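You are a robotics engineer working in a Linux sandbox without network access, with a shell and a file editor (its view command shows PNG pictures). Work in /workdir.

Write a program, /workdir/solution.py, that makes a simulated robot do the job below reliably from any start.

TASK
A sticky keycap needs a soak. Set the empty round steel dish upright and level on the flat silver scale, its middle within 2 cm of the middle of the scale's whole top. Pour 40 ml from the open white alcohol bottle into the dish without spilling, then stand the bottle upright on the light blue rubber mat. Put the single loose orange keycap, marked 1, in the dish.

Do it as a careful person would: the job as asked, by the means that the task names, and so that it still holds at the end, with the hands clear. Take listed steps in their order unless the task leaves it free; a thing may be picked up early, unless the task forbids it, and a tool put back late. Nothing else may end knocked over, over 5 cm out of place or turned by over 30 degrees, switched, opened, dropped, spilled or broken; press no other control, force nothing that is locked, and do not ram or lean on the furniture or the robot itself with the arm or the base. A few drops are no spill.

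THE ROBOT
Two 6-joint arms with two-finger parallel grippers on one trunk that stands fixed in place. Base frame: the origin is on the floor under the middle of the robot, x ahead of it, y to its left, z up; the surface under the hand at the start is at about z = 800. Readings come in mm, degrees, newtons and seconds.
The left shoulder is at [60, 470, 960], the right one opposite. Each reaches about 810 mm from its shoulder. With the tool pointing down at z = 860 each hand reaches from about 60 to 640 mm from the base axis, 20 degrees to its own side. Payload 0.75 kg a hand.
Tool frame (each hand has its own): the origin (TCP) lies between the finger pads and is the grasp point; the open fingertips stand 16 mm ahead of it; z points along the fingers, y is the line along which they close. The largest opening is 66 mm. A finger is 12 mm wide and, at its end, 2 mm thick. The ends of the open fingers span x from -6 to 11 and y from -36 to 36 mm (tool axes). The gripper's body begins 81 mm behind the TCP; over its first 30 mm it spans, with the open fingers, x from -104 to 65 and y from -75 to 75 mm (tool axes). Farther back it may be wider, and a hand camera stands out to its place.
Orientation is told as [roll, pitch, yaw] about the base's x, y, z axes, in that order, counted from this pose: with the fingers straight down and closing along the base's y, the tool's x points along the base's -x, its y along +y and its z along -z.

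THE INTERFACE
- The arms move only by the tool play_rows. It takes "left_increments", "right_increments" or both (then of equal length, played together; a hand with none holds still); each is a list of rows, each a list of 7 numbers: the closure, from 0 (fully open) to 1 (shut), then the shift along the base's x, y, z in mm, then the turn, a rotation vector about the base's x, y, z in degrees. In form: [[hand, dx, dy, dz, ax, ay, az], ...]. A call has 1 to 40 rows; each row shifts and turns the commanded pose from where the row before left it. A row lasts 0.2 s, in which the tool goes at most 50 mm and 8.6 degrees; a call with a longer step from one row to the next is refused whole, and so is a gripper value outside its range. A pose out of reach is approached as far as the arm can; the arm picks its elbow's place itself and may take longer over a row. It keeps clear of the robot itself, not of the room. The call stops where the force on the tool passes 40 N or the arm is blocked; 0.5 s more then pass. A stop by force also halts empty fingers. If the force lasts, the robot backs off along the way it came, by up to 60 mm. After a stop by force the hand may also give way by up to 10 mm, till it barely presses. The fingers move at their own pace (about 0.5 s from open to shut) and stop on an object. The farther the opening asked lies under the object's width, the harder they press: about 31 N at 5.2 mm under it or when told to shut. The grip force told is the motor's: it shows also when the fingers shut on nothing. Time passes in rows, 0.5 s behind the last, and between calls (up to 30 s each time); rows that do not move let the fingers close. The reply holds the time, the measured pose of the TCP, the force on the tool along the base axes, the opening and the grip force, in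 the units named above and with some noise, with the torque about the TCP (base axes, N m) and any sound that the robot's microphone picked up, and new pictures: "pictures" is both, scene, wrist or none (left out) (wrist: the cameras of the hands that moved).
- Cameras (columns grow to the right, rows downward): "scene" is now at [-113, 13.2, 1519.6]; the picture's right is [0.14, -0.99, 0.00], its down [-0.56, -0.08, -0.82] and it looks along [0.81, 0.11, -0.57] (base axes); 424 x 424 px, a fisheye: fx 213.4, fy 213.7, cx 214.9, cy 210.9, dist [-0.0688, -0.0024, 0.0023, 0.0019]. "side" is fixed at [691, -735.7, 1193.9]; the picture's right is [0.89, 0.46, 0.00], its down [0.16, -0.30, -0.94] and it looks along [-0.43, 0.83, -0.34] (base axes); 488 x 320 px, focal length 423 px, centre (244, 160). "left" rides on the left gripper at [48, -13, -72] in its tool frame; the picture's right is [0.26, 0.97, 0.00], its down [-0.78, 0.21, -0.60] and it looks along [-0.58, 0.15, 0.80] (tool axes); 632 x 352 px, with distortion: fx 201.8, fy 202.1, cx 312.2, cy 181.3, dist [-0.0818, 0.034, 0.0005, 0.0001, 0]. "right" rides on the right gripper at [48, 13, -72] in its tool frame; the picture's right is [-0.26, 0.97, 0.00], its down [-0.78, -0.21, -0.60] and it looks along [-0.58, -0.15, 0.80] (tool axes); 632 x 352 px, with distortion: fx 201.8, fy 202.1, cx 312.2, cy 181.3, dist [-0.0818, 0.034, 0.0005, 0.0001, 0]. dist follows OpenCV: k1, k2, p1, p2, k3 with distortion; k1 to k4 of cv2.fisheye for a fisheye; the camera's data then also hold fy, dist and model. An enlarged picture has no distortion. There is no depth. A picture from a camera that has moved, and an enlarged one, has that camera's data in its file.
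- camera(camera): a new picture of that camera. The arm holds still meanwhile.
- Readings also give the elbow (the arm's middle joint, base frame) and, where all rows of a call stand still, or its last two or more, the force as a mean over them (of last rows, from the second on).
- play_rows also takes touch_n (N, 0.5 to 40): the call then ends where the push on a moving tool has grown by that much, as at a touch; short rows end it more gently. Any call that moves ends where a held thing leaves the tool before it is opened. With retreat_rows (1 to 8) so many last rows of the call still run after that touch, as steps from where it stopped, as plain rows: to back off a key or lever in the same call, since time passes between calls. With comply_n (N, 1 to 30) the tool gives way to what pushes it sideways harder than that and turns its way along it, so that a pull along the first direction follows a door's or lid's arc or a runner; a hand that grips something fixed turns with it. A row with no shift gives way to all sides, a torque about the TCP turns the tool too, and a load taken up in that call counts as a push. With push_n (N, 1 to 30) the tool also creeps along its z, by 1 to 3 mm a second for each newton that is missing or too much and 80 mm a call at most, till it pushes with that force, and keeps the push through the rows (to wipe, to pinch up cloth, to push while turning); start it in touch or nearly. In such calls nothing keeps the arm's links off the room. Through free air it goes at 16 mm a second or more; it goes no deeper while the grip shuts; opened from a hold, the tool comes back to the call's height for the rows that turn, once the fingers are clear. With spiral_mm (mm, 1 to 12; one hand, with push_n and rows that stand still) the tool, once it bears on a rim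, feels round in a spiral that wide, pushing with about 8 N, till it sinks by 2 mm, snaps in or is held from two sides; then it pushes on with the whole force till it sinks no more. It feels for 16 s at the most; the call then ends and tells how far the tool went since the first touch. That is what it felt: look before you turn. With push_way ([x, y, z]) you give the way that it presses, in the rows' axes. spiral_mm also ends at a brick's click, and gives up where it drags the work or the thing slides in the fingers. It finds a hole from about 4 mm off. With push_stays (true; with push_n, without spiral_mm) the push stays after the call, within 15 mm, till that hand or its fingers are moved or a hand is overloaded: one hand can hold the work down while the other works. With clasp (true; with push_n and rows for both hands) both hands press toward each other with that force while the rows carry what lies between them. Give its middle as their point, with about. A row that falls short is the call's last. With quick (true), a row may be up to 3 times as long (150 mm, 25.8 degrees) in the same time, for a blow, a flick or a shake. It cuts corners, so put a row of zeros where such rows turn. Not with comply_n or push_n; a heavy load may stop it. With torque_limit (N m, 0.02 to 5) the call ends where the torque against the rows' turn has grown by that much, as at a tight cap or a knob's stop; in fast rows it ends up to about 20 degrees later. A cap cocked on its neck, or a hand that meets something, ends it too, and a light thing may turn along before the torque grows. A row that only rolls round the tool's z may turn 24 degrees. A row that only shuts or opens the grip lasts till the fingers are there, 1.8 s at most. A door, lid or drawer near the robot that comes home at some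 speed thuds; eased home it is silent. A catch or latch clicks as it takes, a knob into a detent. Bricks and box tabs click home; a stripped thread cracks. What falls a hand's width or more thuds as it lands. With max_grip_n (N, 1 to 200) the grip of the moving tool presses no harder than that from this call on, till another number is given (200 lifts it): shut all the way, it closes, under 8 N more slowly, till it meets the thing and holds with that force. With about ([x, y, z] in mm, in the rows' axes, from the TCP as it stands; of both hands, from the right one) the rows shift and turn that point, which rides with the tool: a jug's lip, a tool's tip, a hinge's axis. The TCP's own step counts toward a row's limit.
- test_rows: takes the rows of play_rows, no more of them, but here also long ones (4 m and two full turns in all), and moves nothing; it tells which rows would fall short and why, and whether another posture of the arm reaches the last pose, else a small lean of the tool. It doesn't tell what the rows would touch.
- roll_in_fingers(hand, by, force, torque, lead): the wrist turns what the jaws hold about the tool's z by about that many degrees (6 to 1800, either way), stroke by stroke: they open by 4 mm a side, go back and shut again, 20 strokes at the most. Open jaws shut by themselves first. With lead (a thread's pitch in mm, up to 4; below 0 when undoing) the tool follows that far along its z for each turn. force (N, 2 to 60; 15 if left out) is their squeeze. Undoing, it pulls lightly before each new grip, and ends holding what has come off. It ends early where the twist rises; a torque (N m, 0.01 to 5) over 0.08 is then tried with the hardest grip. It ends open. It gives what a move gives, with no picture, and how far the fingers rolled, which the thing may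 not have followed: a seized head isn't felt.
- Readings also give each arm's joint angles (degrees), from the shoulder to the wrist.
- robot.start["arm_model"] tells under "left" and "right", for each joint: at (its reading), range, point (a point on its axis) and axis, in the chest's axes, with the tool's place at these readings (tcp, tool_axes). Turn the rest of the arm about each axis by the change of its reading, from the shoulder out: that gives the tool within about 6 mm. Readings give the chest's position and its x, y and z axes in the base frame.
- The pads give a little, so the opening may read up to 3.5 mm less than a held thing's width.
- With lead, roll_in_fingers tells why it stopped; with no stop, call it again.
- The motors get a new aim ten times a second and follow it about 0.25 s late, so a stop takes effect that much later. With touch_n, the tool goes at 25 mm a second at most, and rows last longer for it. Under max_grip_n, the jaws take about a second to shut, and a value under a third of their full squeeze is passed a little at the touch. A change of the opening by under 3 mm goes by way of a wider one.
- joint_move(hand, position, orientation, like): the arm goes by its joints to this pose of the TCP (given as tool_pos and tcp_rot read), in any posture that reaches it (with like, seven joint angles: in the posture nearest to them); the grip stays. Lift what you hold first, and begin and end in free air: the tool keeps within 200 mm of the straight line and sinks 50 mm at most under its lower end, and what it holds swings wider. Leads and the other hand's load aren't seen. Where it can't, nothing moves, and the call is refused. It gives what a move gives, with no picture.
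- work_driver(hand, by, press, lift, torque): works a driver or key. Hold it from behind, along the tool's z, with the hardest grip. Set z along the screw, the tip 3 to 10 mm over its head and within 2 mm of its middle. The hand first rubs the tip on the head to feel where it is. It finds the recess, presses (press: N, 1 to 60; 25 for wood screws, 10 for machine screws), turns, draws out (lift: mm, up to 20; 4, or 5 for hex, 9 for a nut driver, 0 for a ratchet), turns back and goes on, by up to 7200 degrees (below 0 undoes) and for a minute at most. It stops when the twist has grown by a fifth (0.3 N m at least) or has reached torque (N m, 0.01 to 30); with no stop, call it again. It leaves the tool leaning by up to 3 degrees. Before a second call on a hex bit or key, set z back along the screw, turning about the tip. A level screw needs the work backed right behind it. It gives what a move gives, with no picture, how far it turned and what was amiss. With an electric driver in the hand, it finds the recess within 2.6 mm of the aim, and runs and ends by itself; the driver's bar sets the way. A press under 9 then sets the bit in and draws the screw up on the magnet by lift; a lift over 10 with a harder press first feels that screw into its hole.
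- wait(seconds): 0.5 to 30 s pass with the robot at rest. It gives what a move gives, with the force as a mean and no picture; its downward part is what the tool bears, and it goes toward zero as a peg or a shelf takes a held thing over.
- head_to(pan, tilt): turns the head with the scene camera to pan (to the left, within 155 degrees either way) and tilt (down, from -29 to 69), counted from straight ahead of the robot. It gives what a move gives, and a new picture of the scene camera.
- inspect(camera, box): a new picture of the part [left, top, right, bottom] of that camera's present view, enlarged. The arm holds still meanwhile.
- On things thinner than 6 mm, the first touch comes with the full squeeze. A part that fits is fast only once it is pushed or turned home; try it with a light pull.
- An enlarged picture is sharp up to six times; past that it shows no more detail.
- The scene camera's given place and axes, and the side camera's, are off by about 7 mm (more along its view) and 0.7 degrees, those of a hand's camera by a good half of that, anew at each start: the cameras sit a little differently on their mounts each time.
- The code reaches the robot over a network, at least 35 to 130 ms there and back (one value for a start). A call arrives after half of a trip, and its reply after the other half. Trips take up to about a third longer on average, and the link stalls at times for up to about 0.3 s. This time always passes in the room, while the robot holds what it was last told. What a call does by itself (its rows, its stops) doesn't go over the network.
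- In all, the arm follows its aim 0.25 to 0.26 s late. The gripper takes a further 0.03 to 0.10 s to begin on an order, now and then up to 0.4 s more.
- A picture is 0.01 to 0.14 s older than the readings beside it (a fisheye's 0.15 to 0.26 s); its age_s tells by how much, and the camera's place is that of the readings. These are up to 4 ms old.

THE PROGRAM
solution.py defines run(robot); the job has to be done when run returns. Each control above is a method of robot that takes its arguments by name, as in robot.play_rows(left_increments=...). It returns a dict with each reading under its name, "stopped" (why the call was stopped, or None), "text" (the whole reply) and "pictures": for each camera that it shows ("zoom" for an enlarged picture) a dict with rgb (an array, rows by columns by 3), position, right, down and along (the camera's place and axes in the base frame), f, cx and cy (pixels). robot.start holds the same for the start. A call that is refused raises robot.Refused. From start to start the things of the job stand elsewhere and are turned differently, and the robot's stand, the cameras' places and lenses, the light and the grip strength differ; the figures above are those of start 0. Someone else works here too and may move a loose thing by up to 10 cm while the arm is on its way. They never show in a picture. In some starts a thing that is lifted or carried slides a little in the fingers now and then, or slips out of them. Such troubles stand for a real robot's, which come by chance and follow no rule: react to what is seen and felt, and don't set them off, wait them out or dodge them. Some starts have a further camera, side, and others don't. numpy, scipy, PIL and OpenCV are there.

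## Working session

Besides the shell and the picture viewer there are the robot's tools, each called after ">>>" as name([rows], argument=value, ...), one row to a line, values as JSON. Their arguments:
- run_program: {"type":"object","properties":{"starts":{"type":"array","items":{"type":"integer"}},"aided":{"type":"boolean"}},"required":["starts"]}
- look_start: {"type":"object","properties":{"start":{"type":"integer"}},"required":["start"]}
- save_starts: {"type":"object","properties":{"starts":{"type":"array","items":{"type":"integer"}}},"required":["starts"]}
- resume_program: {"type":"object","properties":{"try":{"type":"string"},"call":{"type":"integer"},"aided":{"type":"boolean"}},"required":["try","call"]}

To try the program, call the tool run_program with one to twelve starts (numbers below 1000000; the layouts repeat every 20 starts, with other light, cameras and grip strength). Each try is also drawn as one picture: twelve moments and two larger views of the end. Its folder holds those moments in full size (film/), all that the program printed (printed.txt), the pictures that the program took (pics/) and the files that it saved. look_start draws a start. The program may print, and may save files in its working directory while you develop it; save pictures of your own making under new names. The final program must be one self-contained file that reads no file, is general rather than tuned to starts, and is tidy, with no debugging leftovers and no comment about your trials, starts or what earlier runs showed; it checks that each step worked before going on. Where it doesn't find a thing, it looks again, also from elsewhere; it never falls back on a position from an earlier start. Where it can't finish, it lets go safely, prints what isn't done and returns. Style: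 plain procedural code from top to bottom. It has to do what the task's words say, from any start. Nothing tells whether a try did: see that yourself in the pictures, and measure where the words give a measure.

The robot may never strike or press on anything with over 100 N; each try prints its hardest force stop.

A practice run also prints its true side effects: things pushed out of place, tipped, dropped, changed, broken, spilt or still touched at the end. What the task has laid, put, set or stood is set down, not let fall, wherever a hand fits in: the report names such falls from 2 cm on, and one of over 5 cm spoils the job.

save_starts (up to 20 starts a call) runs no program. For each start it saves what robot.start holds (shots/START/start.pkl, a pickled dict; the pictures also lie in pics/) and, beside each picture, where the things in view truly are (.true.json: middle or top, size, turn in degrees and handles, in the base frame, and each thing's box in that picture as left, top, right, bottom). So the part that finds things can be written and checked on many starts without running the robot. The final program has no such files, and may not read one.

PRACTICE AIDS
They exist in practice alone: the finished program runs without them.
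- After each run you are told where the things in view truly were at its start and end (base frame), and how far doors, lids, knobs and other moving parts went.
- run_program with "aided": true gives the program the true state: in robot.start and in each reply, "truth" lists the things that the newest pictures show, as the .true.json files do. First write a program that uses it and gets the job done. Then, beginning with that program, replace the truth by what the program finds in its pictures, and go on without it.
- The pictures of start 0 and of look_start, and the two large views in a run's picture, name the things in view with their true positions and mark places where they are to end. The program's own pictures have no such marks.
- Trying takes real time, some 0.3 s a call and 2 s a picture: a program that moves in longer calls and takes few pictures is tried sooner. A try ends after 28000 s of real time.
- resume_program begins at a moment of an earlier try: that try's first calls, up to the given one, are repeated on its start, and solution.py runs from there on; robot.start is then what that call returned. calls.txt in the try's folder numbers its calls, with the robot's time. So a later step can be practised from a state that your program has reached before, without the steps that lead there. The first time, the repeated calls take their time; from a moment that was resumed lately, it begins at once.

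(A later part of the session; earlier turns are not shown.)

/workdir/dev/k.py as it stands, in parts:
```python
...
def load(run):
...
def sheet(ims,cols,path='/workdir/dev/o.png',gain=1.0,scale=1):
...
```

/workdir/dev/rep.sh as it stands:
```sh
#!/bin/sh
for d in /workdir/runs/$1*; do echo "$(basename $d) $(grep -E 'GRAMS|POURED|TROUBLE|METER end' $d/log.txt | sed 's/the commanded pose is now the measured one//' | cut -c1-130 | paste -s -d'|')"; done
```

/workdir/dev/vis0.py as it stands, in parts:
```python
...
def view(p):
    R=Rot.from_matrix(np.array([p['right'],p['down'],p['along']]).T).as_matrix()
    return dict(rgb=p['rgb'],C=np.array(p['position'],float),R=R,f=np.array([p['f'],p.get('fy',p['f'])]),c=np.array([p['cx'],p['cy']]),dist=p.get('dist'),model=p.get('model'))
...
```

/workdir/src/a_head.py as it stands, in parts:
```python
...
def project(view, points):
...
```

>>> run_program(starts=[53,54,55,56,57,58,60,61,62,63,64,65], aided=true)

```text
start 53: the program ran to its end; ended at 315 s after 279 calls; force stops 0; side effects: none; picture: runs/016_start53/film.png
truly, at the start (base frame, mm): rinsing dish middle [379.0, 323.0, 815.0], turned -83.0 degrees; parts scale pan top [368.0, 70.0, 818.0], turned -90.0 degrees; alcohol bottle middle [421.0, -86.0, 864.0], turned 31.0 degrees; silicone mat middle [590.0, 0.0, 801.0], turned -89.0 degrees; number keycap middle [330.0, -200.0, 804.0], turned -90.0 degrees; dish top [379.0, 323.0, 804.0], turned -83.0 degrees; parts scale tare button middle [264.0, 15.0, 819.0], slid to -0.0 (shut 0.0, open 2.0); parts scale middle [350.0, 70.0, 809.0], turned -90.0 degrees; board brush middle [515.0, -50.0, 807.0], turned -84.0 degrees; pair of tweezers middle [600.0, -212.0, 804.0],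 turned -6.0 degrees; leg middle [592.0, -217.0, 804.0], turned to -0.0 degrees (shut 0.0, open 4.0); green row board middle [590.0, 70.0, 805.0], turned -87.0 degrees
truly, at the end (base frame, mm): rinsing dish middle [348.0, 72.0, 833.0], turned -112.0 degrees; parts scale pan top [368.0, 70.0, 818.0], turned -90.0 degrees; alcohol bottle middle [606.0, -101.0, 867.0], turned 10.0 degrees; silicone mat middle [590.0, 0.0, 801.0], turned -89.0 degrees; number keycap middle [349.0, 73.0, 826.0], turned -39.0 degrees; dish top [348.0, 72.0, 822.0], turned -112.0 degrees
truly, parts that move: parts scale tare button slides from 0 (shut) to 2 (open) mm: -0 at the start, -0 to -0 on the way, -0 at the end; leg turns from 0 (shut) to 4 (open) degrees: -0 at the start, -0 to -0 on the way, -0 at the end; solder spool turns from 0 (shut) to 360 (open) degrees: 0 at the start, 0 to 0 on the way, 0 at the end; reflow plate switch turns from -12 (shut) to 12 (open) degrees: -12 at the start, -12 to -12 on the way, -12 at the end; reflow plate dial turns from 0 (shut) to 180 (open) degrees: 0 at the start, 0 to 0 on the way, 0 at the end
All is done.

start 54: the program ran to its end; ended at 329 s after 279 calls; force stops 0; side effects: none; picture: runs/016_start54/film.png
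truly, at the start (base frame, mm): rinsing dish middle [482.0, 263.0, 815.0], turned 93.0 degrees; parts scale pan top [418.0, 20.0, 818.0], turned -90.0 degrees; alcohol bottle middle [468.0, -263.0, 864.0], turned -20.0 degrees; silicone mat middle [640.0, -50.0, 801.0], turned -89.0 degrees; number keycap middle [380.0, -250.0, 804.0], turned -90.0 degrees; dish top [482.0, 263.0, 804.0], turned 93.0 degrees; parts scale tare button middle [314.0, -35.0, 819.0], slid to -0.0 (shut 0.0, open 2.0); parts scale middle [400.0, 20.0, 809.0], turned -90.0 degrees; board brush middle [565.0, -100.0, 807.0], turned -84.0 degrees; green row board middle [640.0, 20.0, 805.0], turned -87.0 degrees
truly, at the end (base frame, mm): rinsing dish middle [398.0, 20.0, 833.0], turned 68.0 degrees; parts scale pan top [418.0, 20.0, 818.0], turned -90.0 degrees; alcohol bottle middle [633.0, -155.0, 867.0], turned -24.0 degrees; silicone mat middle [640.0, -50.0, 801.0], turned -89.0 degrees; number keycap middle [401.0, 21.0, 826.0], turned -35.0 degrees; dish top [398.0, 20.0, 822.0], turned 68.0 degrees
truly, parts that move: parts scale tare button slides from 0 (shut) to 2 (open) mm: -0 at the start, -0 to -0 on the way, -0 at the end; solder spool turns from 0 (shut) to 360 (open) degrees: 0 at the start, 0 to 0 on the way, 0 at the end; leg turns from 0 (shut) to 4 (open) degrees: -0 at the start, -0 to -0 on the way, -0 at the end
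All is done.

start 55: the program ran to its end; ended at 325 s after 271 calls; force stops 0; side effects: none; picture: runs/016_start55/film.png
truly, at the start (base frame, mm): rinsing dish middle [391.0, 317.0, 815.0], turned 27.0 degrees; parts scale pan top [368.0, 70.0, 818.0], turned -90.0 degrees; alcohol bottle middle [434.0, -220.0, 864.0], turned 38.0 degrees; silicone mat middle [590.0, 0.0, 801.0], turned -89.0 degrees; number keycap middle [330.0, -200.0, 804.0], turned -90.0 degrees; dish top [391.0, 317.0, 804.0], turned 27.0 degrees; parts scale tare button middle [264.0, 15.0, 819.0], slid to -0.0 (shut 0.0, open 2.0); parts scale middle [350.0, 70.0, 809.0], turned -90.0 degrees; board brush middle [515.0, -50.0, 807.0], turned -84.0 degrees; green row board middle [590.0, 70.0, 805.0], turned -87.0 degrees; pair of tweezers middle [600.0, -212.0, 804.0], turned -6.0 degrees; leg middle [592.0, -217.0, 804.0], turned to -0.0 degrees (shut 0.0, open 4.0)
truly, at the end (base frame, mm): rinsing dish middle [348.0, 70.0, 833.0], turned 0.0 degrees; parts scale pan top [368.0, 70.0, 818.0], turned -90.0 degrees; alcohol bottle middle [579.0, -104.0, 867.0], turned 31.0 degrees; silicone mat middle [590.0, 0.0, 801.0], turned -89.0 degrees; number keycap middle [349.0, 72.0, 826.0], turned -119.0 degrees; dish top [348.0, 70.0, 822.0], turned 0.0 degrees
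truly, parts that move: parts scale tare button slides from 0 (shut) to 2 (open) mm: -0 at the start, -0 to -0 on the way, -0 at the end; leg turns from 0 (shut) to 4 (open) degrees: -0 at the start, -0 to -0 on the way, -0 at the end; solder spool turns from 0 (shut) to 360 (open) degrees: 0 at the start, 0 to 0 on the way, 0 at the end; reflow plate dial turns from 0 (shut) to 180 (open) degrees: 0 at the start, 0 to 0 on the way, 0 at the end
All is done.

start 56: the program ran to its end; ended at 337 s after 289 calls; force stops 0; side effects: none; picture: runs/016_start56/film.png
truly, at the start (base frame, mm): rinsing dish middle [373.0, 231.0, 815.0], turned 97.0 degrees; parts scale pan top [368.0, 70.0, 818.0], turned -90.0 degrees; alcohol bottle middle [403.0, -254.0, 864.0], turned 3.0 degrees; silicone mat middle [590.0, 0.0, 801.0], turned -89.0 degrees; number keycap middle [330.0, -200.0, 804.0], turned -90.0 degrees; dish top [373.0, 231.0, 804.0], turned 97.0 degrees; parts scale middle [350.0, 70.0, 809.0], turned -90.0 degrees; parts scale tare button middle [264.0, 15.0, 819.0], slid to -0.0 (shut 0.0, open 2.0); board brush middle [515.0, -50.0, 807.0], turned -84.0 degrees; green row board middle [590.0, 70.0, 805.0], turned -87.0 degrees; pair of tweezers middle [600.0, -213.0, 804.0], turned -6.0 degrees; leg middle [592.0, -217.0, 804.0], turned to -0.0 degrees (shut 0.0, open 4.0); iron lead middle [677.0, 282.0, 807.0]
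truly, at the end (base frame, mm): rinsing dish middle [347.0, 69.0, 833.0], turned 73.0 degrees; parts scale pan top [368.0, 70.0, 818.0], turned -90.0 degrees; alcohol bottle middle [583.0, -103.0, 867.0], turned -6.0 degrees; silicone mat middle [590.0, 0.0, 801.0], turned -89.0 degrees; number keycap middle [349.0, 72.0, 826.0], turned -118.0 degrees; dish top [347.0, 69.0, 822.0], turned 73.0 degrees
truly, parts that move: parts scale tare button slides from 0 (shut) to 2 (open) mm: -0 at the start, -0 to -0 on the way, -0 at the end; leg turns from 0 (shut) to 4 (open) degrees: -0 at the start, -0 to -0 on the way, -0 at the end; solder spool turns from 0 (shut) to 360 (open) degrees: 0 at the start, 0 to 0 on the way, 0 at the end; reflow plate dial turns from 0 (shut) to 180 (open) degrees: 0 at the start, 0 to 0 on the way, 0 at the end
Trouble: the dish was not where it had been seen
All is done.

start 57: the program ran to its end; ended at 290 s after 270 calls; force stops 0; side effects: none; picture: runs/016_start57/film.png
truly, at the start (base frame, mm): rinsing dish middle [260.0, 218.0, 815.0], turned -15.0 degrees; parts scale pan top [368.0, 70.0, 818.0], turned -90.0 degrees; alcohol bottle middle [349.0, -102.0, 864.0], turned 113.0 degrees; silicone mat middle [590.0, 0.0, 801.0], turned -89.0 degrees; number keycap middle [330.0, -200.0, 804.0], turned -90.0 degrees; dish top [260.0, 218.0, 804.0], turned -15.0 degrees; parts scale middle [350.0, 70.0, 809.0], turned -90.0 degrees; parts scale tare button middle [264.0, 15.0, 819.0], slid to -0.0 (shut 0.0, open 2.0); board brush middle [515.0, -50.0, 807.0], turned -84.0 degrees; green row board middle [590.0, 70.0, 805.0], turned -87.0 degrees; pair of tweezers middle [600.0, -212.0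, 804.0], turned -6.0 degrees; leg middle [592.0, -217.0, 804.0], turned to -0.0 degrees (shut 0.0, open 4.0); iron lead middle [677.0, 282.0, 807.0]
truly, at the end (base frame, mm): rinsing dish middle [350.0, 72.0, 833.0], turned -16.0 degrees; parts scale pan top [368.0, 70.0, 818.0], turned -90.0 degrees; alcohol bottle middle [578.0, -103.0, 867.0], turned 85.0 degrees; silicone mat middle [590.0, 0.0, 801.0], turned -89.0 degrees; number keycap middle [355.0, 74.0, 826.0], turned -29.0 degrees; dish top [350.0, 72.0, 822.0], turned -16.0 degrees
truly, parts that move: parts scale tare button slides from 0 (shut) to 2 (open) mm: -0 at the start, -0 to -0 on the way, -0 at the end; leg turns from 0 (shut) to 4 (open) degrees: -0 at the start, -0 to -0 on the way, -0 at the end; solder spool turns from 0 (shut) to 360 (open) degrees: 0 at the start, 0 to 0 on the way, 0 at the end; reflow plate dial turns from 0 (shut) to 180 (open) degrees: 0 at the start, 0 to 0 on the way, 0 at the end
All is done.

start 58: the program ran to its end; ended at 1245 s after 1317 calls; force stops 0; side effects: none; picture: runs/016_start58/film.png
truly, at the start (base frame, mm): rinsing dish middle [267.0, 386.0, 815.0], turned 138.0 degrees; parts scale pan top [368.0, 120.0, 818.0], turned -90.0 degrees; alcohol bottle middle [252.0, -72.0, 864.0], turned 152.0 degrees; silicone mat middle [590.0, 50.0, 801.0], turned -89.0 degrees; number keycap middle [330.0, -150.0, 804.0], turned -90.0 degrees; dish top [267.0, 386.0, 804.0], turned 138.0 degrees; parts scale tare button middle [264.0, 65.0, 819.0], slid to -0.0 (shut 0.0, open 2.0); parts scale middle [350.0, 120.0, 809.0], turned -90.0 degrees; board brush middle [515.0, 0.0, 807.0], turned -84.0 degrees;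 pair of tweezers middle [600.0, -163.0, 804.0], turned -6.0 degrees; leg middle [592.0, -167.0, 804.0], turned to -0.0 degrees (shut 0.0, open 4.0); green row board middle [590.0, 120.0, 805.0], turned -87.0 degrees; led board middle [720.0, -140.0, 802.0], turned -95.0 degrees; solder wire dispenser middle [728.0, 80.0, 807.0], turned 82.0 degrees
truly, at the end (base frame, mm): rinsing dish middle [267.0, 386.0, 815.0], turned 138.0 degrees; parts scale pan top [368.0, 120.0, 818.0], turned -90.0 degrees; alcohol bottle middle [252.0, -72.0, 864.0], turned 152.0 degrees; silicone mat middle [590.0, 50.0, 801.0], turned -89.0 degrees; number keycap middle [330.0, -150.0, 804.0], turned -90.0 degrees; dish top [267.0, 386.0, 804.0], turned 138.0 degrees
truly, parts that move: parts scale tare button slides from 0 (shut) to 2 (open) mm: -0 at the start, -0 to -0 on the way, -0 at the end; leg turns from 0 (shut) to 4 (open) degrees: -0 at the start, -0 to -0 on the way, -0 at the end
Trouble: the hand could not be brought to the dish
Trouble: the hand could not be brought to the dish
Trouble: the hand could not be brought to the dish
Trouble: the hand could not be brought to the dish
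Trouble: the hand could not be brought to the dish
Trouble: the hand could not be brought to the dish
Trouble: the hand could not be brought to the dish
Trouble: the hand could not be brought to the dish
Trouble: the hand could not be brought to the dish
Trouble: the hand could not be brought to the dish
Trouble: the hand could not be brought to the dish
Trouble: the hand could not be brought to the dish
Not done: set the dish on the scale; pour 40 ml; stand the bottle on the mat; put the keycap in the dish

start 60: the program ran to its end; ended at 306 s after 275 calls; force stops 0; side effects: none; picture: runs/016_start60/film.png
truly, at the start (base frame, mm): rinsing dish middle [269.0, 287.0, 815.0], turned -34.0 degrees; parts scale pan top [368.0, 70.0, 818.0], turned -90.0 degrees; alcohol bottle middle [384.0, -64.0, 864.0], turned 58.0 degrees; silicone mat middle [590.0, 0.0, 801.0], turned -89.0 degrees; number keycap middle [330.0, -200.0, 804.0], turned -90.0 degrees; dish top [269.0, 287.0, 804.0], turned -34.0 degrees; parts scale tare button middle [264.0, 15.0, 819.0], slid to -0.0 (shut 0.0, open 2.0); parts scale middle [350.0, 70.0, 809.0], turned -90.0 degrees; board brush middle [515.0, -50.0, 807.0], turned -84.0 degrees; green row board middle [590.0, 70.0, 805.0], turned -87.0 degrees; pair of tweezers middle [600.0, -213.0, 804.0], turned -6.0 degrees; leg middle [592.0, -217.0, 804.0], turned to -0.0 degrees (shut 0.0, open 4.0)
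truly, at the end (base frame, mm): rinsing dish middle [348.0, 68.0, 833.0], turned -48.0 degrees; parts scale pan top [368.0, 70.0, 818.0], turned -90.0 degrees; alcohol bottle middle [583.0, -103.0, 867.0], turned 36.0 degrees; silicone mat middle [590.0, 0.0, 801.0], turned -89.0 degrees; number keycap middle [350.0, 66.0, 826.0], turned -29.0 degrees; dish top [348.0, 68.0, 822.0], turned -48.0 degrees
truly, parts that move: parts scale tare button slides from 0 (shut) to 2 (open) mm: -0 at the start, -0 to -0 on the way, -0 at the end; leg turns from 0 (shut) to 4 (open) degrees: -0 at the start, -0 to -0 on the way, -0 at the end; solder spool turns from 0 (shut) to 360 (open) degrees: 0 at the start, 0 to 0 on the way, 0 at the end; reflow plate dial turns from 0 (shut) to 180 (open) degrees: 0 at the start, 0 to 0 on the way, 0 at the end
All is done.

start 61: the program ran to its end; ended at 1092 s after 803 calls; force stops 3, the hardest at 40 N; side effects: sampler/cap1 tipped; picture: runs/016_start61/film.png
truly, at the start (base frame, mm): rinsing dish middle [251.0, 324.0, 815.0], turned 137.0 degrees; parts scale pan top [368.0, 120.0, 818.0], turned -90.0 degrees; alcohol bottle middle [260.0, -81.0, 864.0], turned -117.0 degrees; silicone mat middle [589.0, 18.0, 801.0], turned 88.0 degrees; number keycap middle [330.0, -150.0, 804.0], turned -90.0 degrees; dish top [251.0, 324.0, 804.0], turned 137.0 degrees; parts scale tare button middle [264.0, 65.0, 819.0], slid to -0.0 (shut 0.0, open 2.0); parts scale middle [350.0, 120.0, 809.0], turned -90.0 degrees; iron lead middle [677.0, 332.0, 807.0]; lid middle [630.0, 490.0, 808.0], turned -90.0 degrees; green row board middle [585.0, -52.0, 805.0], turned 90.0 degrees; pair of tweezers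 middle [600.0, -163.0, 804.0], turned -6.0 degrees; board brush middle [667.0, 63.0, 807.0], turned 93.0 degrees; leg middle [592.0, -167.0, 804.0], turned to -0.0 degrees (shut 0.0, open 4.0); lid middle [720.0, 490.0, 845.0], turned -90.0 degrees; flux jar middle [720.0, 490.0, 824.0], turned -90.0 degrees
truly, at the end (base frame, mm): rinsing dish middle [342.0, 120.0, 833.0], turned 133.0 degrees; parts scale pan top [361.0, 122.0, 818.0], turned -83.0 degrees; alcohol bottle middle [426.0, 42.0, 865.0], turned -130.0 degrees; silicone mat middle [589.0, 20.0, 801.0], turned 87.0 degrees; number keycap middle [464.0, 48.0, 808.0], turned -22.0 degrees; dish top [342.0, 120.0, 822.0], turned 133.0 degrees
truly, parts that move: parts scale tare button slides from 0 (shut) to 2 (open) mm: -0 at the start, -0 to -0 on the way, -0 at the end; leg turns from 0 (shut) to 4 (open) degrees: -0 at the start, -0 to -0 on the way, -0 at the end; solder spool turns from 0 (shut) to 360 (open) degrees: 0 at the start, 0 to 0 on the way, 0 at the end; reflow plate dial turns from 0 (shut) to 180 (open) degrees: 0 at the start, 0 to 0 on the way, 0 at the end
Trouble: the right arm was stopped: stopped in row 19 (right hand): the held thing left the tool; the commanded pose is now the measured one
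Trouble: the fingers missed the keycap
Trouble: the right arm was stopped: stopped in row 4 (right hand): the force on the tool passed its limit at 40 N (the readings are from after the stop); the commanded pose is now the measured one
Trouble: the right arm was stopped: stopped in row 4 (right hand): the force on the tool passed its limit at 40 N (the readings are from after the stop); the commanded pose is now the measured one
Trouble: the right arm was stopped: stopped in row 4 (right hand): the force on the tool passed its limit at 40 N (the readings are from after the stop); the commanded pose is now the measured one
Trouble: too little flowed
Trouble: the held bottle was not seen
Trouble: the scale's display could not be read
Trouble: the scale's display could not be read
Trouble: the scale's display could not be read
Not done: pour 40 ml; stand the bottle on the mat; put the keycap in the dish

start 62: the program ran to its end; ended at 330 s after 299 calls; force stops 0; side effects: none; picture: runs/016_start62/film.png
truly, at the start (base frame, mm): rinsing dish middle [253.0, 344.0, 815.0], turned 19.0 degrees; parts scale pan top [368.0, 70.0, 818.0], turned -90.0 degrees; alcohol bottle middle [268.0, -244.0, 864.0], turned 173.0 degrees; silicone mat middle [590.0, 0.0, 801.0], turned -89.0 degrees; number keycap middle [330.0, -200.0, 804.0], turned -90.0 degrees; dish top [253.0, 344.0, 804.0], turned 19.0 degrees; parts scale tare button middle [264.0, 15.0, 819.0], slid to -0.0 (shut 0.0, open 2.0); parts scale middle [350.0, 70.0, 809.0], turned -90.0 degrees; board brush middle [515.0, -50.0, 807.0], turned -84.0 degrees; green row board middle [590.0, 70.0, 805.0], turned -87.0 degrees; pair of tweezers middle [600.0, -212.0, 804.0],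 turned -6.0 degrees; leg middle [592.0, -217.0, 804.0], turned to -0.0 degrees (shut 0.0, open 4.0); iron lead middle [677.0, 282.0, 807.0]; lid middle [630.0, 440.0, 808.0], turned -90.0 degrees
truly, at the end (base frame, mm): rinsing dish middle [349.0, 70.0, 833.0], turned -15.0 degrees; parts scale pan top [368.0, 70.0, 818.0], turned -90.0 degrees; alcohol bottle middle [579.0, -103.0, 867.0], turned 155.0 degrees; silicone mat middle [590.0, 0.0, 801.0], turned -89.0 degrees; number keycap middle [351.0, 70.0, 826.0], turned -116.0 degrees; dish top [349.0, 70.0, 822.0], turned -15.0 degrees
truly, parts that move: parts scale tare button slides from 0 (shut) to 2 (open) mm: -0 at the start, -0 to -0 on the way, -0 at the end; leg turns from 0 (shut) to 4 (open) degrees: -0 at the start, -0 to -0 on the way, -0 at the end; solder spool turns from 0 (shut) to 360 (open) degrees: 0 at the start, 0 to 0 on the way, 0 at the end; reflow plate dial turns from 0 (shut) to 180 (open) degrees: 0 at the start, 0 to 0 on the way, 0 at the end
Trouble: the dish was not where it had been seen
All is done.

start 63: the program ran to its end; ended at 328 s after 292 calls; force stops 0; side effects: none; picture: runs/016_start63/film.png
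truly, at the start (base frame, mm): rinsing dish middle [324.0, 324.0, 815.0], turned 40.0 degrees; parts scale pan top [368.0, 120.0, 818.0], turned -90.0 degrees; alcohol bottle middle [401.0, -97.0, 864.0], turned 175.0 degrees; silicone mat middle [590.0, 50.0, 801.0], turned -89.0 degrees; number keycap middle [330.0, -150.0, 804.0], turned -90.0 degrees; dish top [324.0, 324.0, 804.0], turned 40.0 degrees; parts scale tare button middle [264.0, 65.0, 819.0], slid to -0.0 (shut 0.0, open 2.0); parts scale middle [350.0, 120.0, 809.0], turned -90.0 degrees; board brush middle [515.0, 0.0, 807.0], turned -84.0 degrees; pair of tweezers middle [600.0, -162.0, 804.0], turned -6.0 degrees; leg middle [592.0, -167.0, 804.0], turned to -0.0 degrees (shut 0.0, open 4.0); green row board middle [590.0, 120.0, 805.0], turned -87.0 degrees
truly, at the end (base frame, mm): rinsing dish middle [348.0, 121.0, 833.0], turned 20.0 degrees; parts scale pan top [368.0, 120.0, 818.0], turned -90.0 degrees; alcohol bottle middle [581.0, -53.0, 867.0], turned 160.0 degrees; silicone mat middle [590.0, 50.0, 801.0], turned -89.0 degrees; number keycap middle [344.0, 119.0, 826.0], turned -119.0 degrees; dish top [348.0, 121.0, 822.0], turned 20.0 degrees
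truly, parts that move: parts scale tare button slides from 0 (shut) to 2 (open) mm: -0 at the start, -0 to -0 on the way, -0 at the end; leg turns from 0 (shut) to 4 (open) degrees: -0 at the start, -0 to -0 on the way, -0 at the end; solder spool turns from 0 (shut) to 360 (open) degrees: 0 at the start, 0 to 0 on the way, 0 at the end; reflow plate dial turns from 0 (shut) to 180 (open) degrees: 0 at the start, 0 to 0 on the way, 0 at the end
All is done.

start 64: the program ran to its end; ended at 318 s after 261 calls; force stops 0; side effects: none; picture: runs/016_start64/film.png
truly, at the start (base frame, mm): rinsing dish middle [441.0, 299.0, 815.0], turned -179.0 degrees; parts scale pan top [368.0, 70.0, 818.0], turned -90.0 degrees; alcohol bottle middle [265.0, -223.0, 864.0], turned 150.0 degrees; silicone mat middle [590.0, 0.0, 801.0], turned -89.0 degrees; number keycap middle [330.0, -200.0, 804.0], turned -90.0 degrees; dish top [441.0, 299.0, 804.0], turned -179.0 degrees; parts scale tare button middle [264.0, 15.0, 819.0], slid to -0.0 (shut 0.0, open 2.0); parts scale middle [350.0, 70.0, 809.0], turned -90.0 degrees; board brush middle [515.0, -50.0, 807.0], turned -84.0 degrees; green row board middle [590.0, 70.0, 805.0], turned -87.0 degrees; pair of tweezers middle [600.0, -212.0, 804.0], turned -6.0 degrees; leg middle [592.0, -217.0, 804.0], turned to -0.0 degrees (shut 0.0, open 4.0)
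truly, at the end (base frame, mm): rinsing dish middle [347.0, 70.0, 833.0], turned 147.0 degrees; parts scale pan top [368.0, 70.0, 818.0], turned -90.0 degrees; alcohol bottle middle [580.0, -103.0, 867.0], turned 134.0 degrees; silicone mat middle [590.0, 0.0, 801.0], turned -89.0 degrees; number keycap middle [351.0, 69.0, 826.0], turned -26.0 degrees; dish top [347.0, 70.0, 822.0], turned 147.0 degrees
truly, parts that move: parts scale tare button slides from 0 (shut) to 2 (open) mm: -0 at the start, -0 to -0 on the way, -0 at the end; leg turns from 0 (shut) to 4 (open) degrees: -0 at the start, -0 to -0 on the way, -0 at the end; solder spool turns from 0 (shut) to 360 (open) degrees: 0 at the start, 0 to 0 on the way, 0 at the end; reflow plate dial turns from 0 (shut) to 180 (open) degrees: 0 at the start, 0 to 0 on the way, 0 at the end
All is done.

start 65: the program ran to its end; ended at 311 s after 287 calls; force stops 0; side effects: none; picture: runs/016_start65/film.png
truly, at the start (base frame, mm): rinsing dish middle [290.0, 281.0, 815.0], turned -146.0 degrees; parts scale pan top [368.0, 70.0, 818.0], turned -90.0 degrees; alcohol bottle middle [266.0, -208.0, 864.0], turned -15.0 degrees; silicone mat middle [590.0, 0.0, 801.0], turned -89.0 degrees; number keycap middle [330.0, -200.0, 804.0], turned -90.0 degrees; dish top [290.0, 281.0, 804.0], turned -146.0 degrees; parts scale middle [350.0, 70.0, 809.0], turned -90.0 degrees; parts scale tare button middle [264.0, 15.0, 819.0], slid to -0.0 (shut 0.0, open 2.0); green row board middle [590.0, 70.0, 805.0], turned -87.0 degrees; board brush middle [515.0, -50.0, 807.0], turned -84.0 degrees; iron lead middle [677.0, 282.0, 807.0]; lid middle [630.0, 440.0, 808.0], turned -90.0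 degrees; pair of tweezers middle [600.0, -212.0, 804.0], turned -6.0 degrees; leg middle [592.0, -217.0, 804.0], turned to -0.0 degrees (shut 0.0, open 4.0)
truly, at the end (base frame, mm): rinsing dish middle [349.0, 68.0, 833.0], turned -161.0 degrees; parts scale pan top [368.0, 70.0, 818.0], turned -90.0 degrees; alcohol bottle middle [581.0, -102.0, 867.0], turned -37.0 degrees; silicone mat middle [590.0, 0.0, 801.0], turned -89.0 degrees; number keycap middle [344.0, 66.0, 826.0], turned -118.0 degrees; dish top [349.0, 68.0, 822.0], turned -161.0 degrees
truly, parts that move: parts scale tare button slides from 0 (shut) to 2 (open) mm: -0 at the start, -0 to -0 on the way, -0 at the end; leg turns from 0 (shut) to 4 (open) degrees: -0 at the start, -0 to -0 on the way, -0 at the end; solder spool turns from 0 (shut) to 360 (open) degrees: 0 at the start, 0 to 0 on the way, 0 at the end; reflow plate dial turns from 0 (shut) to 180 (open) degrees: 0 at the start, 0 to 0 on the way, 0 at the end
All is done.
```

```bash
cd /workdir; dev/rep.sh 016; grep -h 'check scale' runs/016*/log.txt | sort | uniq -c | sort -rn | grep -v '0\. *-*0\.' | head -8
```

```text
016_start53 METER end [69, 70, 71, 71, 72] 199.70|POURED 31|GRAMS 32 313.90
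016_start54 METER end [70, 71, 71, 71, 71, 71, 72] 205.30|POURED 30|GRAMS 31 327.10
016_start55 METER end [71, 72] 203.70|POURED 31|GRAMS 32 322.40
016_start56 TROUBLE the dish was not where it had been seen|METER end [64, 65, 66, 66, 67, 68, 68, 69, 69, 70, 70, 71, 71, 71, 71, 72] 215.50|POURED 31|GRAMS 32 334.70
016_start57 METER end [71, 72] 182.90|POURED 31|GRAMS 32 288.60
016_start58 TROUBLE the hand could not be brought to the dish|TROUBLE the hand could not be brought to the dish|TROUBLE the hand could not be brought to the dish|TROUBLE the hand could not be brought to the dish|TROUBLE the hand could not be brought to the dish|TROUBLE the hand could not be brought to the dish|TROUBLE the hand could not be brought to the dish|TROUBLE the hand could not be brought to the dish|TROUBLE the hand could not be brought to the dish|TROUBLE the hand could not be brought to the dish|TROUBLE the hand could not be brought to the dish|TROUBLE the hand could not be brought to the dish
016_start60 METER end [71, 71, 71, 71, 72] 188.30|POURED 30|GRAMS 31 304.50
016_start61 METER end [71, 71, 71, 71, 71, 72] 216.30|POURED 32|TROUBLE the right arm was stopped: stopped in row 19 (right hand): the held thing left the tool; |TROUBLE the fingers missed the keycap|TROUBLE the right arm was stopped: stopped in row 4 (right hand): the force on the tool passed its limit at 40 N (the readings are|TROUBLE the right arm was stopped: stopped in row 4 (right hand): the force on the tool passed its limit at 40 N (the readings are|TROUBLE the right arm was stopped: stopped in row 4 (right hand): the force on the tool passed its limit at 40 N (the readings are|TROUBLE too little flowed|TROUBLE the held bottle was not seen|TROUBLE the scale's display could not be read|TROUBLE the scale's display could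 not be read|TROUBLE the scale's display could not be read
016_start62 TROUBLE the dish was not where it had been seen|METER end [66, 67, 68, 68, 69, 69, 70, 70, 71, 71, 71, 72] 211.40|POURED 31|GRAMS 32 328.40
016_start63 METER end [70, 71, 71, 72] 211.60|POURED 33|GRAMS 34 326.20
016_start64 METER end [70, 71, 71, 71, 71, 71, 72] 198.60|POURED 30|GRAMS 32 315.70
016_start65 METER end [71, 72] 194.30|POURED 32|GRAMS 33 309.40
      2 check scale [-2.8  0.1  4.6]
      2 check scale [-1.2 -2.1  3.2]
      1 check scale [-3.4  0.9 -1.4]
      1 check scale [-2.8  0.2  4.6]
      1 check scale [-0.9  0.1  0.1]
      1 check scale [-0.7 -0.3  0. ]
      1 check scale [-0.6 -0.1 -0.1]
      1 check scale [-0.5 -0.4 -0.1]
```

```bash
cd /workdir; head -48 runs/016_start58/log.txt | cut -c1-200 | grep -v 'swing lowest' | tail -36
```

```text
left look [ 7.3 -2.9  3.5 -1.8 -1.2  2.5] offset [ 7.3 -2.9  3.5] [ 1.7  0.7 -2.8]
take dish 0 [272.5 385.5 800. ] [272.3 385.3 800. ] 0.76
left t 28.10 rows 6 to [233.2 404.1 859.9] miss [-0.   0.1  4.6  0.1 -0.1  0.4] F [-1.9 -0.8 11. ] j [-22. -29. 161.   1.  35. -88.] w 26.10 
left t 29.20 rows 2 to [233.2 404.1 859.9] miss [-0.3  0.3  4.3 -0.  -0.   0.4] F [-2.2 -1.5  8.9] j [-22. -29. 161.   1.  35. -88.] w 26.10 
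left t 30.40 rows 2 to [233.2 404.1 859.9] miss [-0.5  0.4  4.1 -0.  -0.   0.4] F [-2.5 -1.8  9.5] j [-22. -29. 161.   1.  35. -88.] w 26.10 
left t 31.60 rows 2 to [233.2 404.1 859.9] miss [-0.9  0.5  3.7  0.   0.1  0.4] F [-2.7 -1.3  7.9] j [-22. -29. 161.   1.  35. -88.] w 26.10 
left t 32.80 rows 2 to [233.2 404.1 859.9] miss [-1.1  0.6  3.5  0.   0.1  0.4] F [-3.2 -1.   8.4] j [-22. -29. 161.   1.  35. -88.] w 26.10 
left look [ 0.7  0.8 -0.6  0.2 -0.2  0.3] offset [ 8.  -2.   2.8] [ 1.8  0.4 -3.1]
take dish 1 [272.3 385.3 800. ] [272.8 385.6 800. ] 0.62
left t 35.00 rows 5 to [242.1 401.  826.1] miss [-9.6  4.5 36.4  0.2 -0.1  0.8] F [-2.7 -0.5  7.4] j [-21. -17. 162.   1.  22. -88.] w 26.10 "4.8, -0.4, 1.2]\nright_wrist_torque: [-0.02, -0.04, -0.01]
left t 35.80 rows 5 to [242.1 401.  826.1] miss [-9.3  4.6 36.2  0.2 -0.   0.8] F [-4.1 -1.1  6.4] j [-21. -17. 162.   1.  22. -88.] w 26.10 "3.8, -0.1, 1.4]\nright_wrist_torque: [-0.06, -0.04, -0.01]
left t 36.60 rows 5 to [242.1 401.  826.1] miss [-9.4  4.6 36.1  0.2 -0.   0.8] F [-4.4 -0.5  6.9] j [-21. -17. 162.   1.  22. -88.] w 26.10 " [4.7, -0.8, 0.5]\nright_wrist_torque: [-0.02, -0.03, 0.0]
left t 37.40 rows 5 to [242.1 401.  826.1] miss [-9.5  4.6 36.1  0.2 -0.   0.8] F [-3.3 -1.3  6.3] j [-21. -17. 162.   1.  22. -88.] w 26.10 " [3.6, -0.3, 1.4]\nright_wrist_torque: [0.01, -0.05, 0.01]
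left t 38.10 rows 5 to [242.1 401.  826.1] miss [-9.5  4.7 36.   0.2 -0.   0.8] F [-3.6  0.3  5.3] j [-21. -17. 162.   1.  22. -88.] w 26.10 "[3.6, 0.3, 1.1]\nright_wrist_torque: [-0.03, -0.02, -0.03]
left look [-0.2  0.2 -0.1  0.   0.  -0. ] offset [ 7.8 -1.8  2.7] [ 1.8  0.4 -3. ]
take dish 2 [272.8 385.6 800. ] [272.6 385.9 800. ] 0.62
left t 40.20 rows 4 to [241.9 401.3 826.1] miss [-9.8  4.6 35.7  0.2 -0.   0.8] F [-3.8  0.3  5.3] j [-21. -17. 162.   1.  22. -88.] w 26.10 "[3.4, -0.3, 0.7]\nright_wrist_torque: [0.01, -0.03, -0.03]
left t 41.00 rows 4 to [241.9 401.3 826.1] miss [-9.8  4.7 35.7  0.2 -0.   0.8] F [-3.6  0.1  6. ] j [-21. -17. 162.   1.  22. -88.] w 26.10 ": [3.0, -0.6, 0.5]\nright_wrist_torque: [0.02, -0.01, 0.0]
left t 41.80 rows 4 to [241.9 401.3 826.1] miss [-9.9  4.7 35.6  0.2 -0.   0.8] F [-3.6  0.4  5.5] j [-21. -17. 162.   1.  22. -88.] w 26.10 " [2.6, -1.0, 0.6]\nright_wrist_torque: [-0.01, -0.01, 0.0]
left t 42.50 rows 4 to [241.9 401.3 826.1] miss [-9.9  4.7 35.6  0.2  0.1  0.8] F [-3.8 -0.2  4.7] j [-21. -17. 162.   1.  22. -88.] w 26.10 " [3.0, 0.1, 0.3]\nright_wrist_torque: [-0.01, -0.02, 0.02]
left t 43.30 rows 4 to [241.9 401.3 826.1] miss [-9.8  4.9 35.5  0.2  0.1  0.8] F [-2.3 -0.6  5.1] j [-21. -17. 162.   1.  22. -88.] w 26.10 "3.0, -0.2, 1.6]\nright_wrist_torque: [-0.03, -0.01, -0.03]
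left look [ 0.  -0.1 -0.1  0.   0.   0. ] offset [ 7.8 -1.9  2.6] [ 1.8  0.4 -3. ]
take dish 2 [272.6 385.9 800. ] [273.9 386.4 800. ] 0.62
left t 45.40 rows 4 to [243.2 401.8 826.1] miss [-11.1   4.4  35.3   0.2   0.1   0.8] F [-3.6 -0.2  5.4] j [-21. -17. 162.   1.  22. -87.] w 26.10 "[1.9, -0.6, 0.6]\nright_wrist_torque: [0.02, -0.01, 
left t 46.10 rows 4 to [243.2 401.8 826.1] miss [-11.2   4.4  35.3   0.2   0.1   0.8] F [-2.6 -0.3  4.7] j [-21. -17. 162.   1.  22. -87.] w 26.10 "2.1, -0.3, 1.1]\nright_wrist_torque: [-0.02, -0.01, 
left t 46.90 rows 4 to [243.2 401.8 826.1] miss [-11.2   4.4  35.2   0.2   0.1   0.8] F [-3.3  0.7  4.5] j [-21. -17. 162.   1.  22. -87.] w 26.10 " [2.6, 0.4, 1.0]\nright_wrist_torque: [0.02, -0.01, 
left t 47.70 rows 4 to [243.2 401.8 826.1] miss [-11.2   4.4  35.2   0.2   0.1   0.8] F [-2.2  0.   4.1] j [-21. -17. 162.   1.  22. -87.] w 26.10 " [2.8, 0.3, 0.4]\nright_wrist_torque: [0.02, -0.04, 
left t 48.50 rows 4 to [243.2 401.8 826.1] miss [-11.2   4.4  35.2   0.2   0.1   0.8] F [-3.6  0.5  4.4] j [-21. -17. 162.   1.  22. -87.] w 26.10 " [2.6, -0.2, 1.4]\nright_wrist_torque: [-0.02, 0.0, 
left look [ 0.   0.  -0.1 -0.  -0.   0. ] offset [ 7.8 -1.9  2.5] [ 1.8  0.4 -3. ]
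take dish 2 [273.9 386.4 800. ] [272.4 384.9 800. ] 0.59
left t 50.60 rows 4 to [241.7 400.3 826.1] miss [-9.7  6.  35.   0.2  0.1  0.8] F [-3.2  0.3  3.6] j [-22. -17. 162.   1.  22. -88.] w 26.10 " [2.3, -0.9, 0.6]\nright_wrist_torque: [-0.02, 0.03, 0.03]
left t 51.30 rows 4 to [241.7 400.3 826.1] miss [-9.7  6.  35.   0.2  0.1  0.8] F [-2.4 -0.1  3.9] j [-22. -17. 162.   1.  22. -88.] w 26.10 "e: [1.9, -0.5, 0.2]\nright_wrist_torque: [0.02, 0.0, 0.02]
left t 52.10 rows 4 to [241.7 400.3 826.1] miss [-9.7  6.  34.9  0.2  0.1  0.8] F [-3.3  0.   3.1] j [-22. -17. 162.   1.  22. -88.] w 26.10 "e: [2.9, 0.6, 0.9]\nright_wrist_torque: [0.01, -0.02, 0.0]
left t 52.90 rows 4 to [241.7 400.3 826.1] miss [-9.7  6.1 34.9  0.2  0.1  0.8] F [-3.2 -0.3  4.5] j [-22. -17. 162.   1.  22. -88.] w 26.10 ": [1.6, 0.5, 0.5]\nright_wrist_torque: [-0.03, 0.0, -0.02]
left t 53.70 rows 4 to [241.7 400.3 826.1] miss [-9.7  6.1 34.9  0.2  0.1  0.8] F [-3.8  0.4  3.7] j [-22. -17. 162.   1.  22. -88.] w 26.10 " [2.7, 0.0, 1.7]\nright_wrist_torque: [-0.02, 0.04, -0.01]
left look [ 0.  -0.1  0.1  0.  -0.   0. ] offset [ 7.9 -2.   2.7] [ 1.8  0.4 -3.1]
```

```bash
cd /workdir && grep -A400 'search keycap' runs/016_start61/log.txt | grep -vE 'swing lowest|^left|right look|redness|search bottle|in hand|check dish' | cut -c1-170 | head -64
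```

```text
search keycap [ 335.4 -147.9  800.     0. ] None [0.64]
right fingers 40 39.90 0.10
right t 284.00 rows 29 to [ 335.4 -143.9  897.5] miss [ -7.7  -0.8 -14.1  -1.3   1.6   0.1] F [2.6 2.7 6.7] j [ 50.  16. 100.   1.  61. -44.] w 39.90 
take keycap 0 [ 335.4 -147.9  800.     0. ] [ 335.5 -147.6  800.     0. ] [0.9]
right t 287.00 rows 3 to [ 335.5 -143.6  897.5] miss [-0.1 -0.4 -2.2  0.2  0.  -0.1] F [ -9.5 -11.   -2.8] j [ 50.  18.  98.   0.  64. -43.] w 39.90 
take keycap 0 [ 335.5 -147.6  800.     0. ] [ 335.5 -147.6  800.    -0.9] [0.9]
right t 290.40 rows 5 to [ 335.5 -143.6  847.5] miss [ 0.4 -0.3  2.5  0.   0.1 -0.3] F [3.2 3.4 7.1] j [ 50.  23. 101.   0.  56. -43.] w 39.90 
take keycap 1 [ 335.5 -147.6  800.    -0.9] [ 335.5 -147.7  800.     0.9] [0.92]
right t 293.80 rows 4 to [ 335.5 -143.7  817.5] miss [ 1.4 -0.3 -0.3 -0.2 -0.   0.1] F [3.3 2.9 5.2] j [ 50.  26. 102.   0.  52. -43.] w 39.90 
take keycap 2 [ 335.5 -147.7  800.     0.9] [ 335.6 -147.6  800.     0. ] [0.93]
right fingers 0 16.20 32.60
right t 301.10 rows 17 to [ 335.3 -143.8  894.8] miss [ 0.5  1.1  2.3  0.3 -0.3 -0.2] F [-0.9  0.9 -8.8] j [ 50.  18.  98.   0.  64. -44.] w 16.20 
true ([331.0, -149.0, 886.0], 9, [880.0, 892.0])
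TROUBLE the right arm was stopped: stopped in row 19 (right hand): the held thing left the tool; the commanded pose is now the measured one
right fingers 40 39.90 0.20
right t 312.90 rows 8 to [332.1  47.1 950. ] miss [ 2.6  1.8 20.2  1.6 -0.9 -0.1] F [ 9.9 19.3 -0.5] j [63. 33. 65. -1. 62. -6.] w 39.90 
right t 320.00 rows 31 to [ 250. -480. 1120.] miss [ 3.9 -1.7 24.9 -0.1 -2.   0. ] F [9.6 2.2 8.3] j [ -4. -32. 108.   0. 104.  -7.] w 39.90 
check scale [0. 0. 0.]
search dish [355.  122.5 818. ] None 0.91
right fingers 66.00 66.00 0.10
right t 365.70 rows 14 to [ 300. -340. 1020.] miss [ 0.9  1.8 -6.3 -0.5  1.  -0. ] F [ 2.  -0.2  6.8] j [ 28. -17. 116.   0.  81.  -3.] w 66.00 
right t 370.50 rows 14 to [ 250. -480. 1120.] miss [-3.4 -0.5  2.  -0.1 -1.1  0.4] F [ 1.5  1.9 -9.2] j [ -4. -31. 107.   0. 105.  -8.] w 66.00 
right fingers 66.00 66.00 0.10
right t 376.40 rows 18 to [ 440. -300. 1020.] miss [ -2.8  -0.1 -15.4  -0.9   1.4  -0.2] F [-14.4  -6.9  -4.3] j [24. 10. 84.  0. 86. -3.] w 66.00 
right t 382.00 rows 18 to [ 250. -480. 1120.] miss [-3.1  2.7  6.9 -0.  -1.9  0. ] F [9.7 0.9 8.5] j [ -4. -31. 107.   0. 105.  -7.] w 66.00 
right fingers 66.00 66.00 0.00
right t 388.80 rows 23 to [ 360. -120. 1020.] miss [ -1.4   1.4 -16.7  -1.6   1.2  -0.1] F [-11.9 -14.5  -5.8] j [50. 19. 71.  0. 90. -3.] w 66.00 
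right t 395.50 rows 23 to [ 250. -480. 1120.] miss [-4.5  3.5  7.8 -0.1 -2.   0.1] F [8.9 0.8 8.1] j [ -4. -32. 107.   0. 104.  -7.] w 66.00 
search keycap [501.2  53.2 800.  -25.6] ('right', (360, 120)) [0.63]
right fingers 40 39.90 0.10
right t 405.10 rows 35 to [475.9   0.3 880.8] miss [ -7.2  -2.5 -25.7  -1.    1.7   0.5] F [4.1 2.9 6.8] j [ 45.  37.  79.  27.  29. -42.] w 39.90 
take keycap 0 [501.2  53.2 800.  -25.6] [503.2  57.6 800.  -15. ] [0.74]
right t 408.00 rows 4 to [477.9   4.7 880.8] miss [ 0.8 -0.  -2.1 -0.5  0.1 -0. ] F [-3.5 -2.2 -7.9] j [ 45.  38.  77.  26.  29. -40.] w 39.90 
take keycap 0 [503.2  57.6 800.  -15. ] [502.3  55.6 800.  -10.1] [0.78]
right t 411.10 rows 5 to [490.9  31.7 842.5] miss [-1.4 -1.8 -0.5  0.2 -0.  -0. ] F [-10.1 -11.9   4. ] j [ 46.  46.  69.  26.  27. -41.] w 39.90 
take keycap 1 [502.3  55.6 800.  -10.1] [503.3  56.6 800.   -9.4] [0.79]
right t 414.00 rows 4 to [500.1  50.  819.5] miss [ 1.6 -1.5  0.9  0.4 -0.4 -0.4] F [-18.1 -19.1   5.1] j [ 47.  53.  61.  22.  29. -36.] w 39.90 
right t 415.20 rows 2 to [500.1  50.  819.5] miss [ 1.2 -1.2  1.   0.  -0.1 -0. ] F [-15.2 -18.5   3.2] j [ 47.  53.  61.  22.  29. -36.] w 39.60 
right t 416.40 rows 2 to [500.1  50.  819.5] miss [ 1.4 -1.   0.8  0.  -0.  -0.1] F [-16.1 -21.1   5.3] j [ 47.  53.  61.  22.  29. -36.] w 39.90 
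right t 417.60 rows 2 to [500.1  50.  819.5] miss [ 1.5 -0.9  0.8 -0.1 -0.  -0.2] F [-11.8 -16.6   6.6] j [ 47.  53.  61.  22.  29. -36.] w 39.60 
right t 418.90 rows 2 to [500.1  50.  819.5] miss [ 1.4 -0.2  0.8  0.2 -0.3 -0.2] F [ -5.9 -10.9   6.5] j [ 47.  53.  61.  22.  29. -36.] w 39.30 
take keycap 2 [503.3  56.6 800.   -9.4] [503.6  56.4 800.   -9.7] [0.81]
right fingers 0 0.00 23.40
TROUBLE the fingers missed the keycap
right fingers 40 39.90 0.10
right t 427.70 rows 8 to [476.5   5.7 882.5] miss [-7.   3.1 -7.  -0.6  0.6  0.5] F [16.2 16.2 -4.5] j [ 45.  37.  77.  25.  28. -40.] w 39.90 
right t 435.50 rows 35 to [ 250. -480. 1120.] miss [ 8.5  2.1 28.  -0.7 -2.4  0.6] F [9.4 1.9 8.7] j [ -3. -32. 107.  -1. 104.  -6.] w 39.90 
check scale [-3.4  0.9 -1.4]
search dish [352.  123.5 818. ] None 0.91
right fingers 66.00 66.00 0.00
right t 480.10 rows 14 to [ 300. -340. 1020.] miss [-0.4  0.1 -9.5 -0.9  1.3 -0.2] F [-1.8 -1.3  3.1] j [ 29. -17. 115.  -1.  81.  -2.] w 66.00 
right t 484.90 rows 14 to [ 250. -480. 1120.] miss [-3.2  0.9  5.4 -0.1 -1.3  0.4] F [ 2.3  1.3 -9.7] j [ -4. -31. 107.   0. 105.  -7.] w 66.00 
right fingers 66.00 66.00 0.10
right t 490.80 rows 18 to [ 440. -300. 1020.] miss [ -2.4  -0.6 -14.9  -0.7   1.6  -0.3] F [-14.4  -7.1  -4.9] j [24. 10. 84.  0. 86. -3.] w 66.00 
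right t 496.40 rows 18 to [ 250. -480. 1120.] miss [-2.5  3.8  7.2 -0.2 -2.1  0.3] F [8.8 0.9 6.5] j [ -4. -31. 107.   0. 105.  -7.] w 66.00 
right fingers 66.00 66.00 0.00
right t 503.30 rows 23 to [ 360. -120. 1020.] miss [ -2.8   1.  -18.8  -1.6   1.4  -0.5] F [ -9.7 -13.3  -3.8] j [50. 19. 71.  0. 90. -3.] w 66.00 
right t 509.90 rows 23 to [ 250. -480. 1120.] miss [-2.3  2.2  7.8 -0.2 -1.9  0.2] F [9.3 1.  8.3] j [ -4. -32. 107.   0. 105.  -7.] w 66.00 
search keycap [469.2  43.9 800.  -38.7] ('right', (360, 120)) [0.66]
right fingers 40 39.90 0.00
right t 519.10 rows 33 to [441.4   9.2 889.1] miss [ -6.2   0.8 -25.3  -1.4   1.3  -0.3] F [4.6 4.7 6.2] j [52. 36. 74. -0. 40. -2.] w 39.90 
take keycap 0 [469.2  43.9 800.  -38.7] [470.7  44.3 800.  -44.9] [0.83]
right t 522.10 rows 4 to [442.8   9.5 889.1] miss [-1.9 -1.   0.9  0.2 -0.3  0.3] F [10.1 13.2 -3.5] j [52. 37. 73. -0. 40. -2.] w 39.90 
take keycap 0 [470.7  44.3 800.  -44.9] [469.9  44.  800.  -42.3] [0.86]
```

```bash
cd /workdir && grep -m1 'miss \[-9.6' runs/016_start58/log.txt | cut -c150-; grep -E 'TROUBLE|search keycap|check scale|METER' runs/016_start61/log.txt | cut -c1-110 | tail -22 | head -16; cat > dev/k1.py <<'E'
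exec(open('/workdir/dev/k.py').read())
R=load('016_start61'); ims=[]
print([r.grams for r in R if r.tag=='display'][-110:-60])
for r in R:
    if r.tag=='look' and r.hand=='right':
        T={t['name']:t for t in r.truth}
        if 'number keycap' in T and T['number keycap']['centre'][0]>400:
            k=T['number keycap']; c=project(r.view,np.array(k['centre'])+[5,1,0])
            ims.append(cv2.resize(cv2.getRectSubPix(r.view['rgb'],(120,120),tuple(c)),(200,200),interpolation=cv2.INTER_CUBIC)); print(k['centre'],k['tilt'],k['yaw'],end='; ')
sheet(ims[:18],6)
E
python3 dev/k1.py
```

```text
.4, 1.2]\nright_wrist_torque: [-0.02, -0.04, -0.01]\nright_gripper_width: 66.0\nright_gripper_force: 0.2\nright_joint angles: [-4.8, -30.7, 0.0, 104.3, 1.3, 106.0, -4.4]\nright_elbow: [-42.3, -461.0, 1248.0]\nleft joints allow a turn about the tool's z of: [170.0, -10.0]\nchest position: [-0.0, 0.0, 960.2]\nchest axes: [[1.0, 0.0, 0.0], [0.0, 1.0, 0.0], [0.0, 0.0, 1.0]]\nhead pan, tilt: [-0.1, 52.1]"
search keycap [470.6  42.5 800.   55.1] ('right', (360, 120)) [0.7]
TROUBLE the right arm was stopped: stopped in row 4 (right hand): the force on the tool passed its limit at 40
check scale [-1.2 -2.1  3.2]
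METER [7, 7, 7, 7, 7, 7, 7, 7] 1.50 872.40
METER [7, 7, 7, 7, 7, 7, 7, 7] 1.50 878.00
METER [7, 7, 7, 7, 7, 7, 7, 7] 1.50 881.60
METER [7, 7, 7, 7, 7, 7, 7, 7] 1.50 885.10
METER [7, 7, 7, 7, 7, 7, 7, 7] 1.50 888.80
METER [7, 7, 7, 7, 7, 7, 7, 7] 1.50 892.50
METER [7, 7, 7, 7, 7, 8, 8, 8] 1.50 896.30
METER [8, 8, 8, 8, 8, 8, 8, 8] 1.50 899.80
METER [8, 8, 8, 9, 9, 9, 9, 9] 1.50 903.40
METER [9, 9, 9, 9, 9, 9, 9, 9] 1.50 907.00
TROUBLE too little flowed
check scale [-1.2 -2.1  3.2]
TROUBLE the held bottle was not seen
[71, 71, 71, 71, 71, 71, 71, 72, 72, 72, 72, 72, 71, 71, 7, 7, 7, 7, 7, 7, 7, 7, 7, 7, 7, 7, 7, 7, 7, 7, 7, 7, 7, 7, 7, 7, 7, 7, 7, 7, 7, 7, 7, 7, 7, 7, 7, 7, 7, 7]
[492.0, 48.0, 807.0] 180 74.0; [492.0, 48.0, 807.0] 180 74.0; [492.0, 48.0, 807.0] 180 74.0; [492.0, 48.0, 807.0] 180 74.0; [492.0, 48.0, 807.0] 180 74.0; [492.0, 48.0, 807.0] 180 74.0; [492.0, 48.0, 807.0] 180 74.0; [462.0, 41.0, 808.0] 105 -38.0; [462.0, 41.0, 808.0] 105 -38.0; [462.0, 41.0, 808.0] 105 -38.0; [462.0, 41.0, 808.0] 105 -38.0; [462.0, 41.0, 808.0] 105 -38.0; [462.0, 41.0, 808.0] 105 -38.0; [462.0, 40.0, 808.0] 105 -37.0; [463.0, 39.0, 808.0] 105 -35.0; [463.0, 39.0, 808.0] 105 -35.0; [463.0, 39.0, 808.0] 105 -35.0; [463.0, 39.0, 808.0] 105 -35.0; [463.0, 39.0, 808.0] 105 -35.0; [463.0, 39.0, 808.0] 105 -35.0; [463.0, 39.0, 808.0] 105 -35.0; [463.0, 39.0, 808.0] 105 -35.0; [463.0, 39.0, 808.0] 105 -35.0; [463.0, 39.0, 808.0] 105 -35.0; [463.0, 39.0, 808.0] 105 -35.0; [463.0, 39.0, 808.0] 105 -35.0; [463.0, 39.0, 808.0] 105 -35.0; [463.0, 39.0, 808.0] 105 -35.0; [463.0, 39.0, 808.0] 105 -35.0; [463.0, 39.0, 808.0] 105 -35.0; [463.0, 39.0, 808.0] 105 -35.0; [463.0, 39.0, 808.0] 105 -35.0; [463.0, 39.0, 808.0] 105 -35.0; [463.0, 39.0, 808.0] 105 -35.0; 
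```

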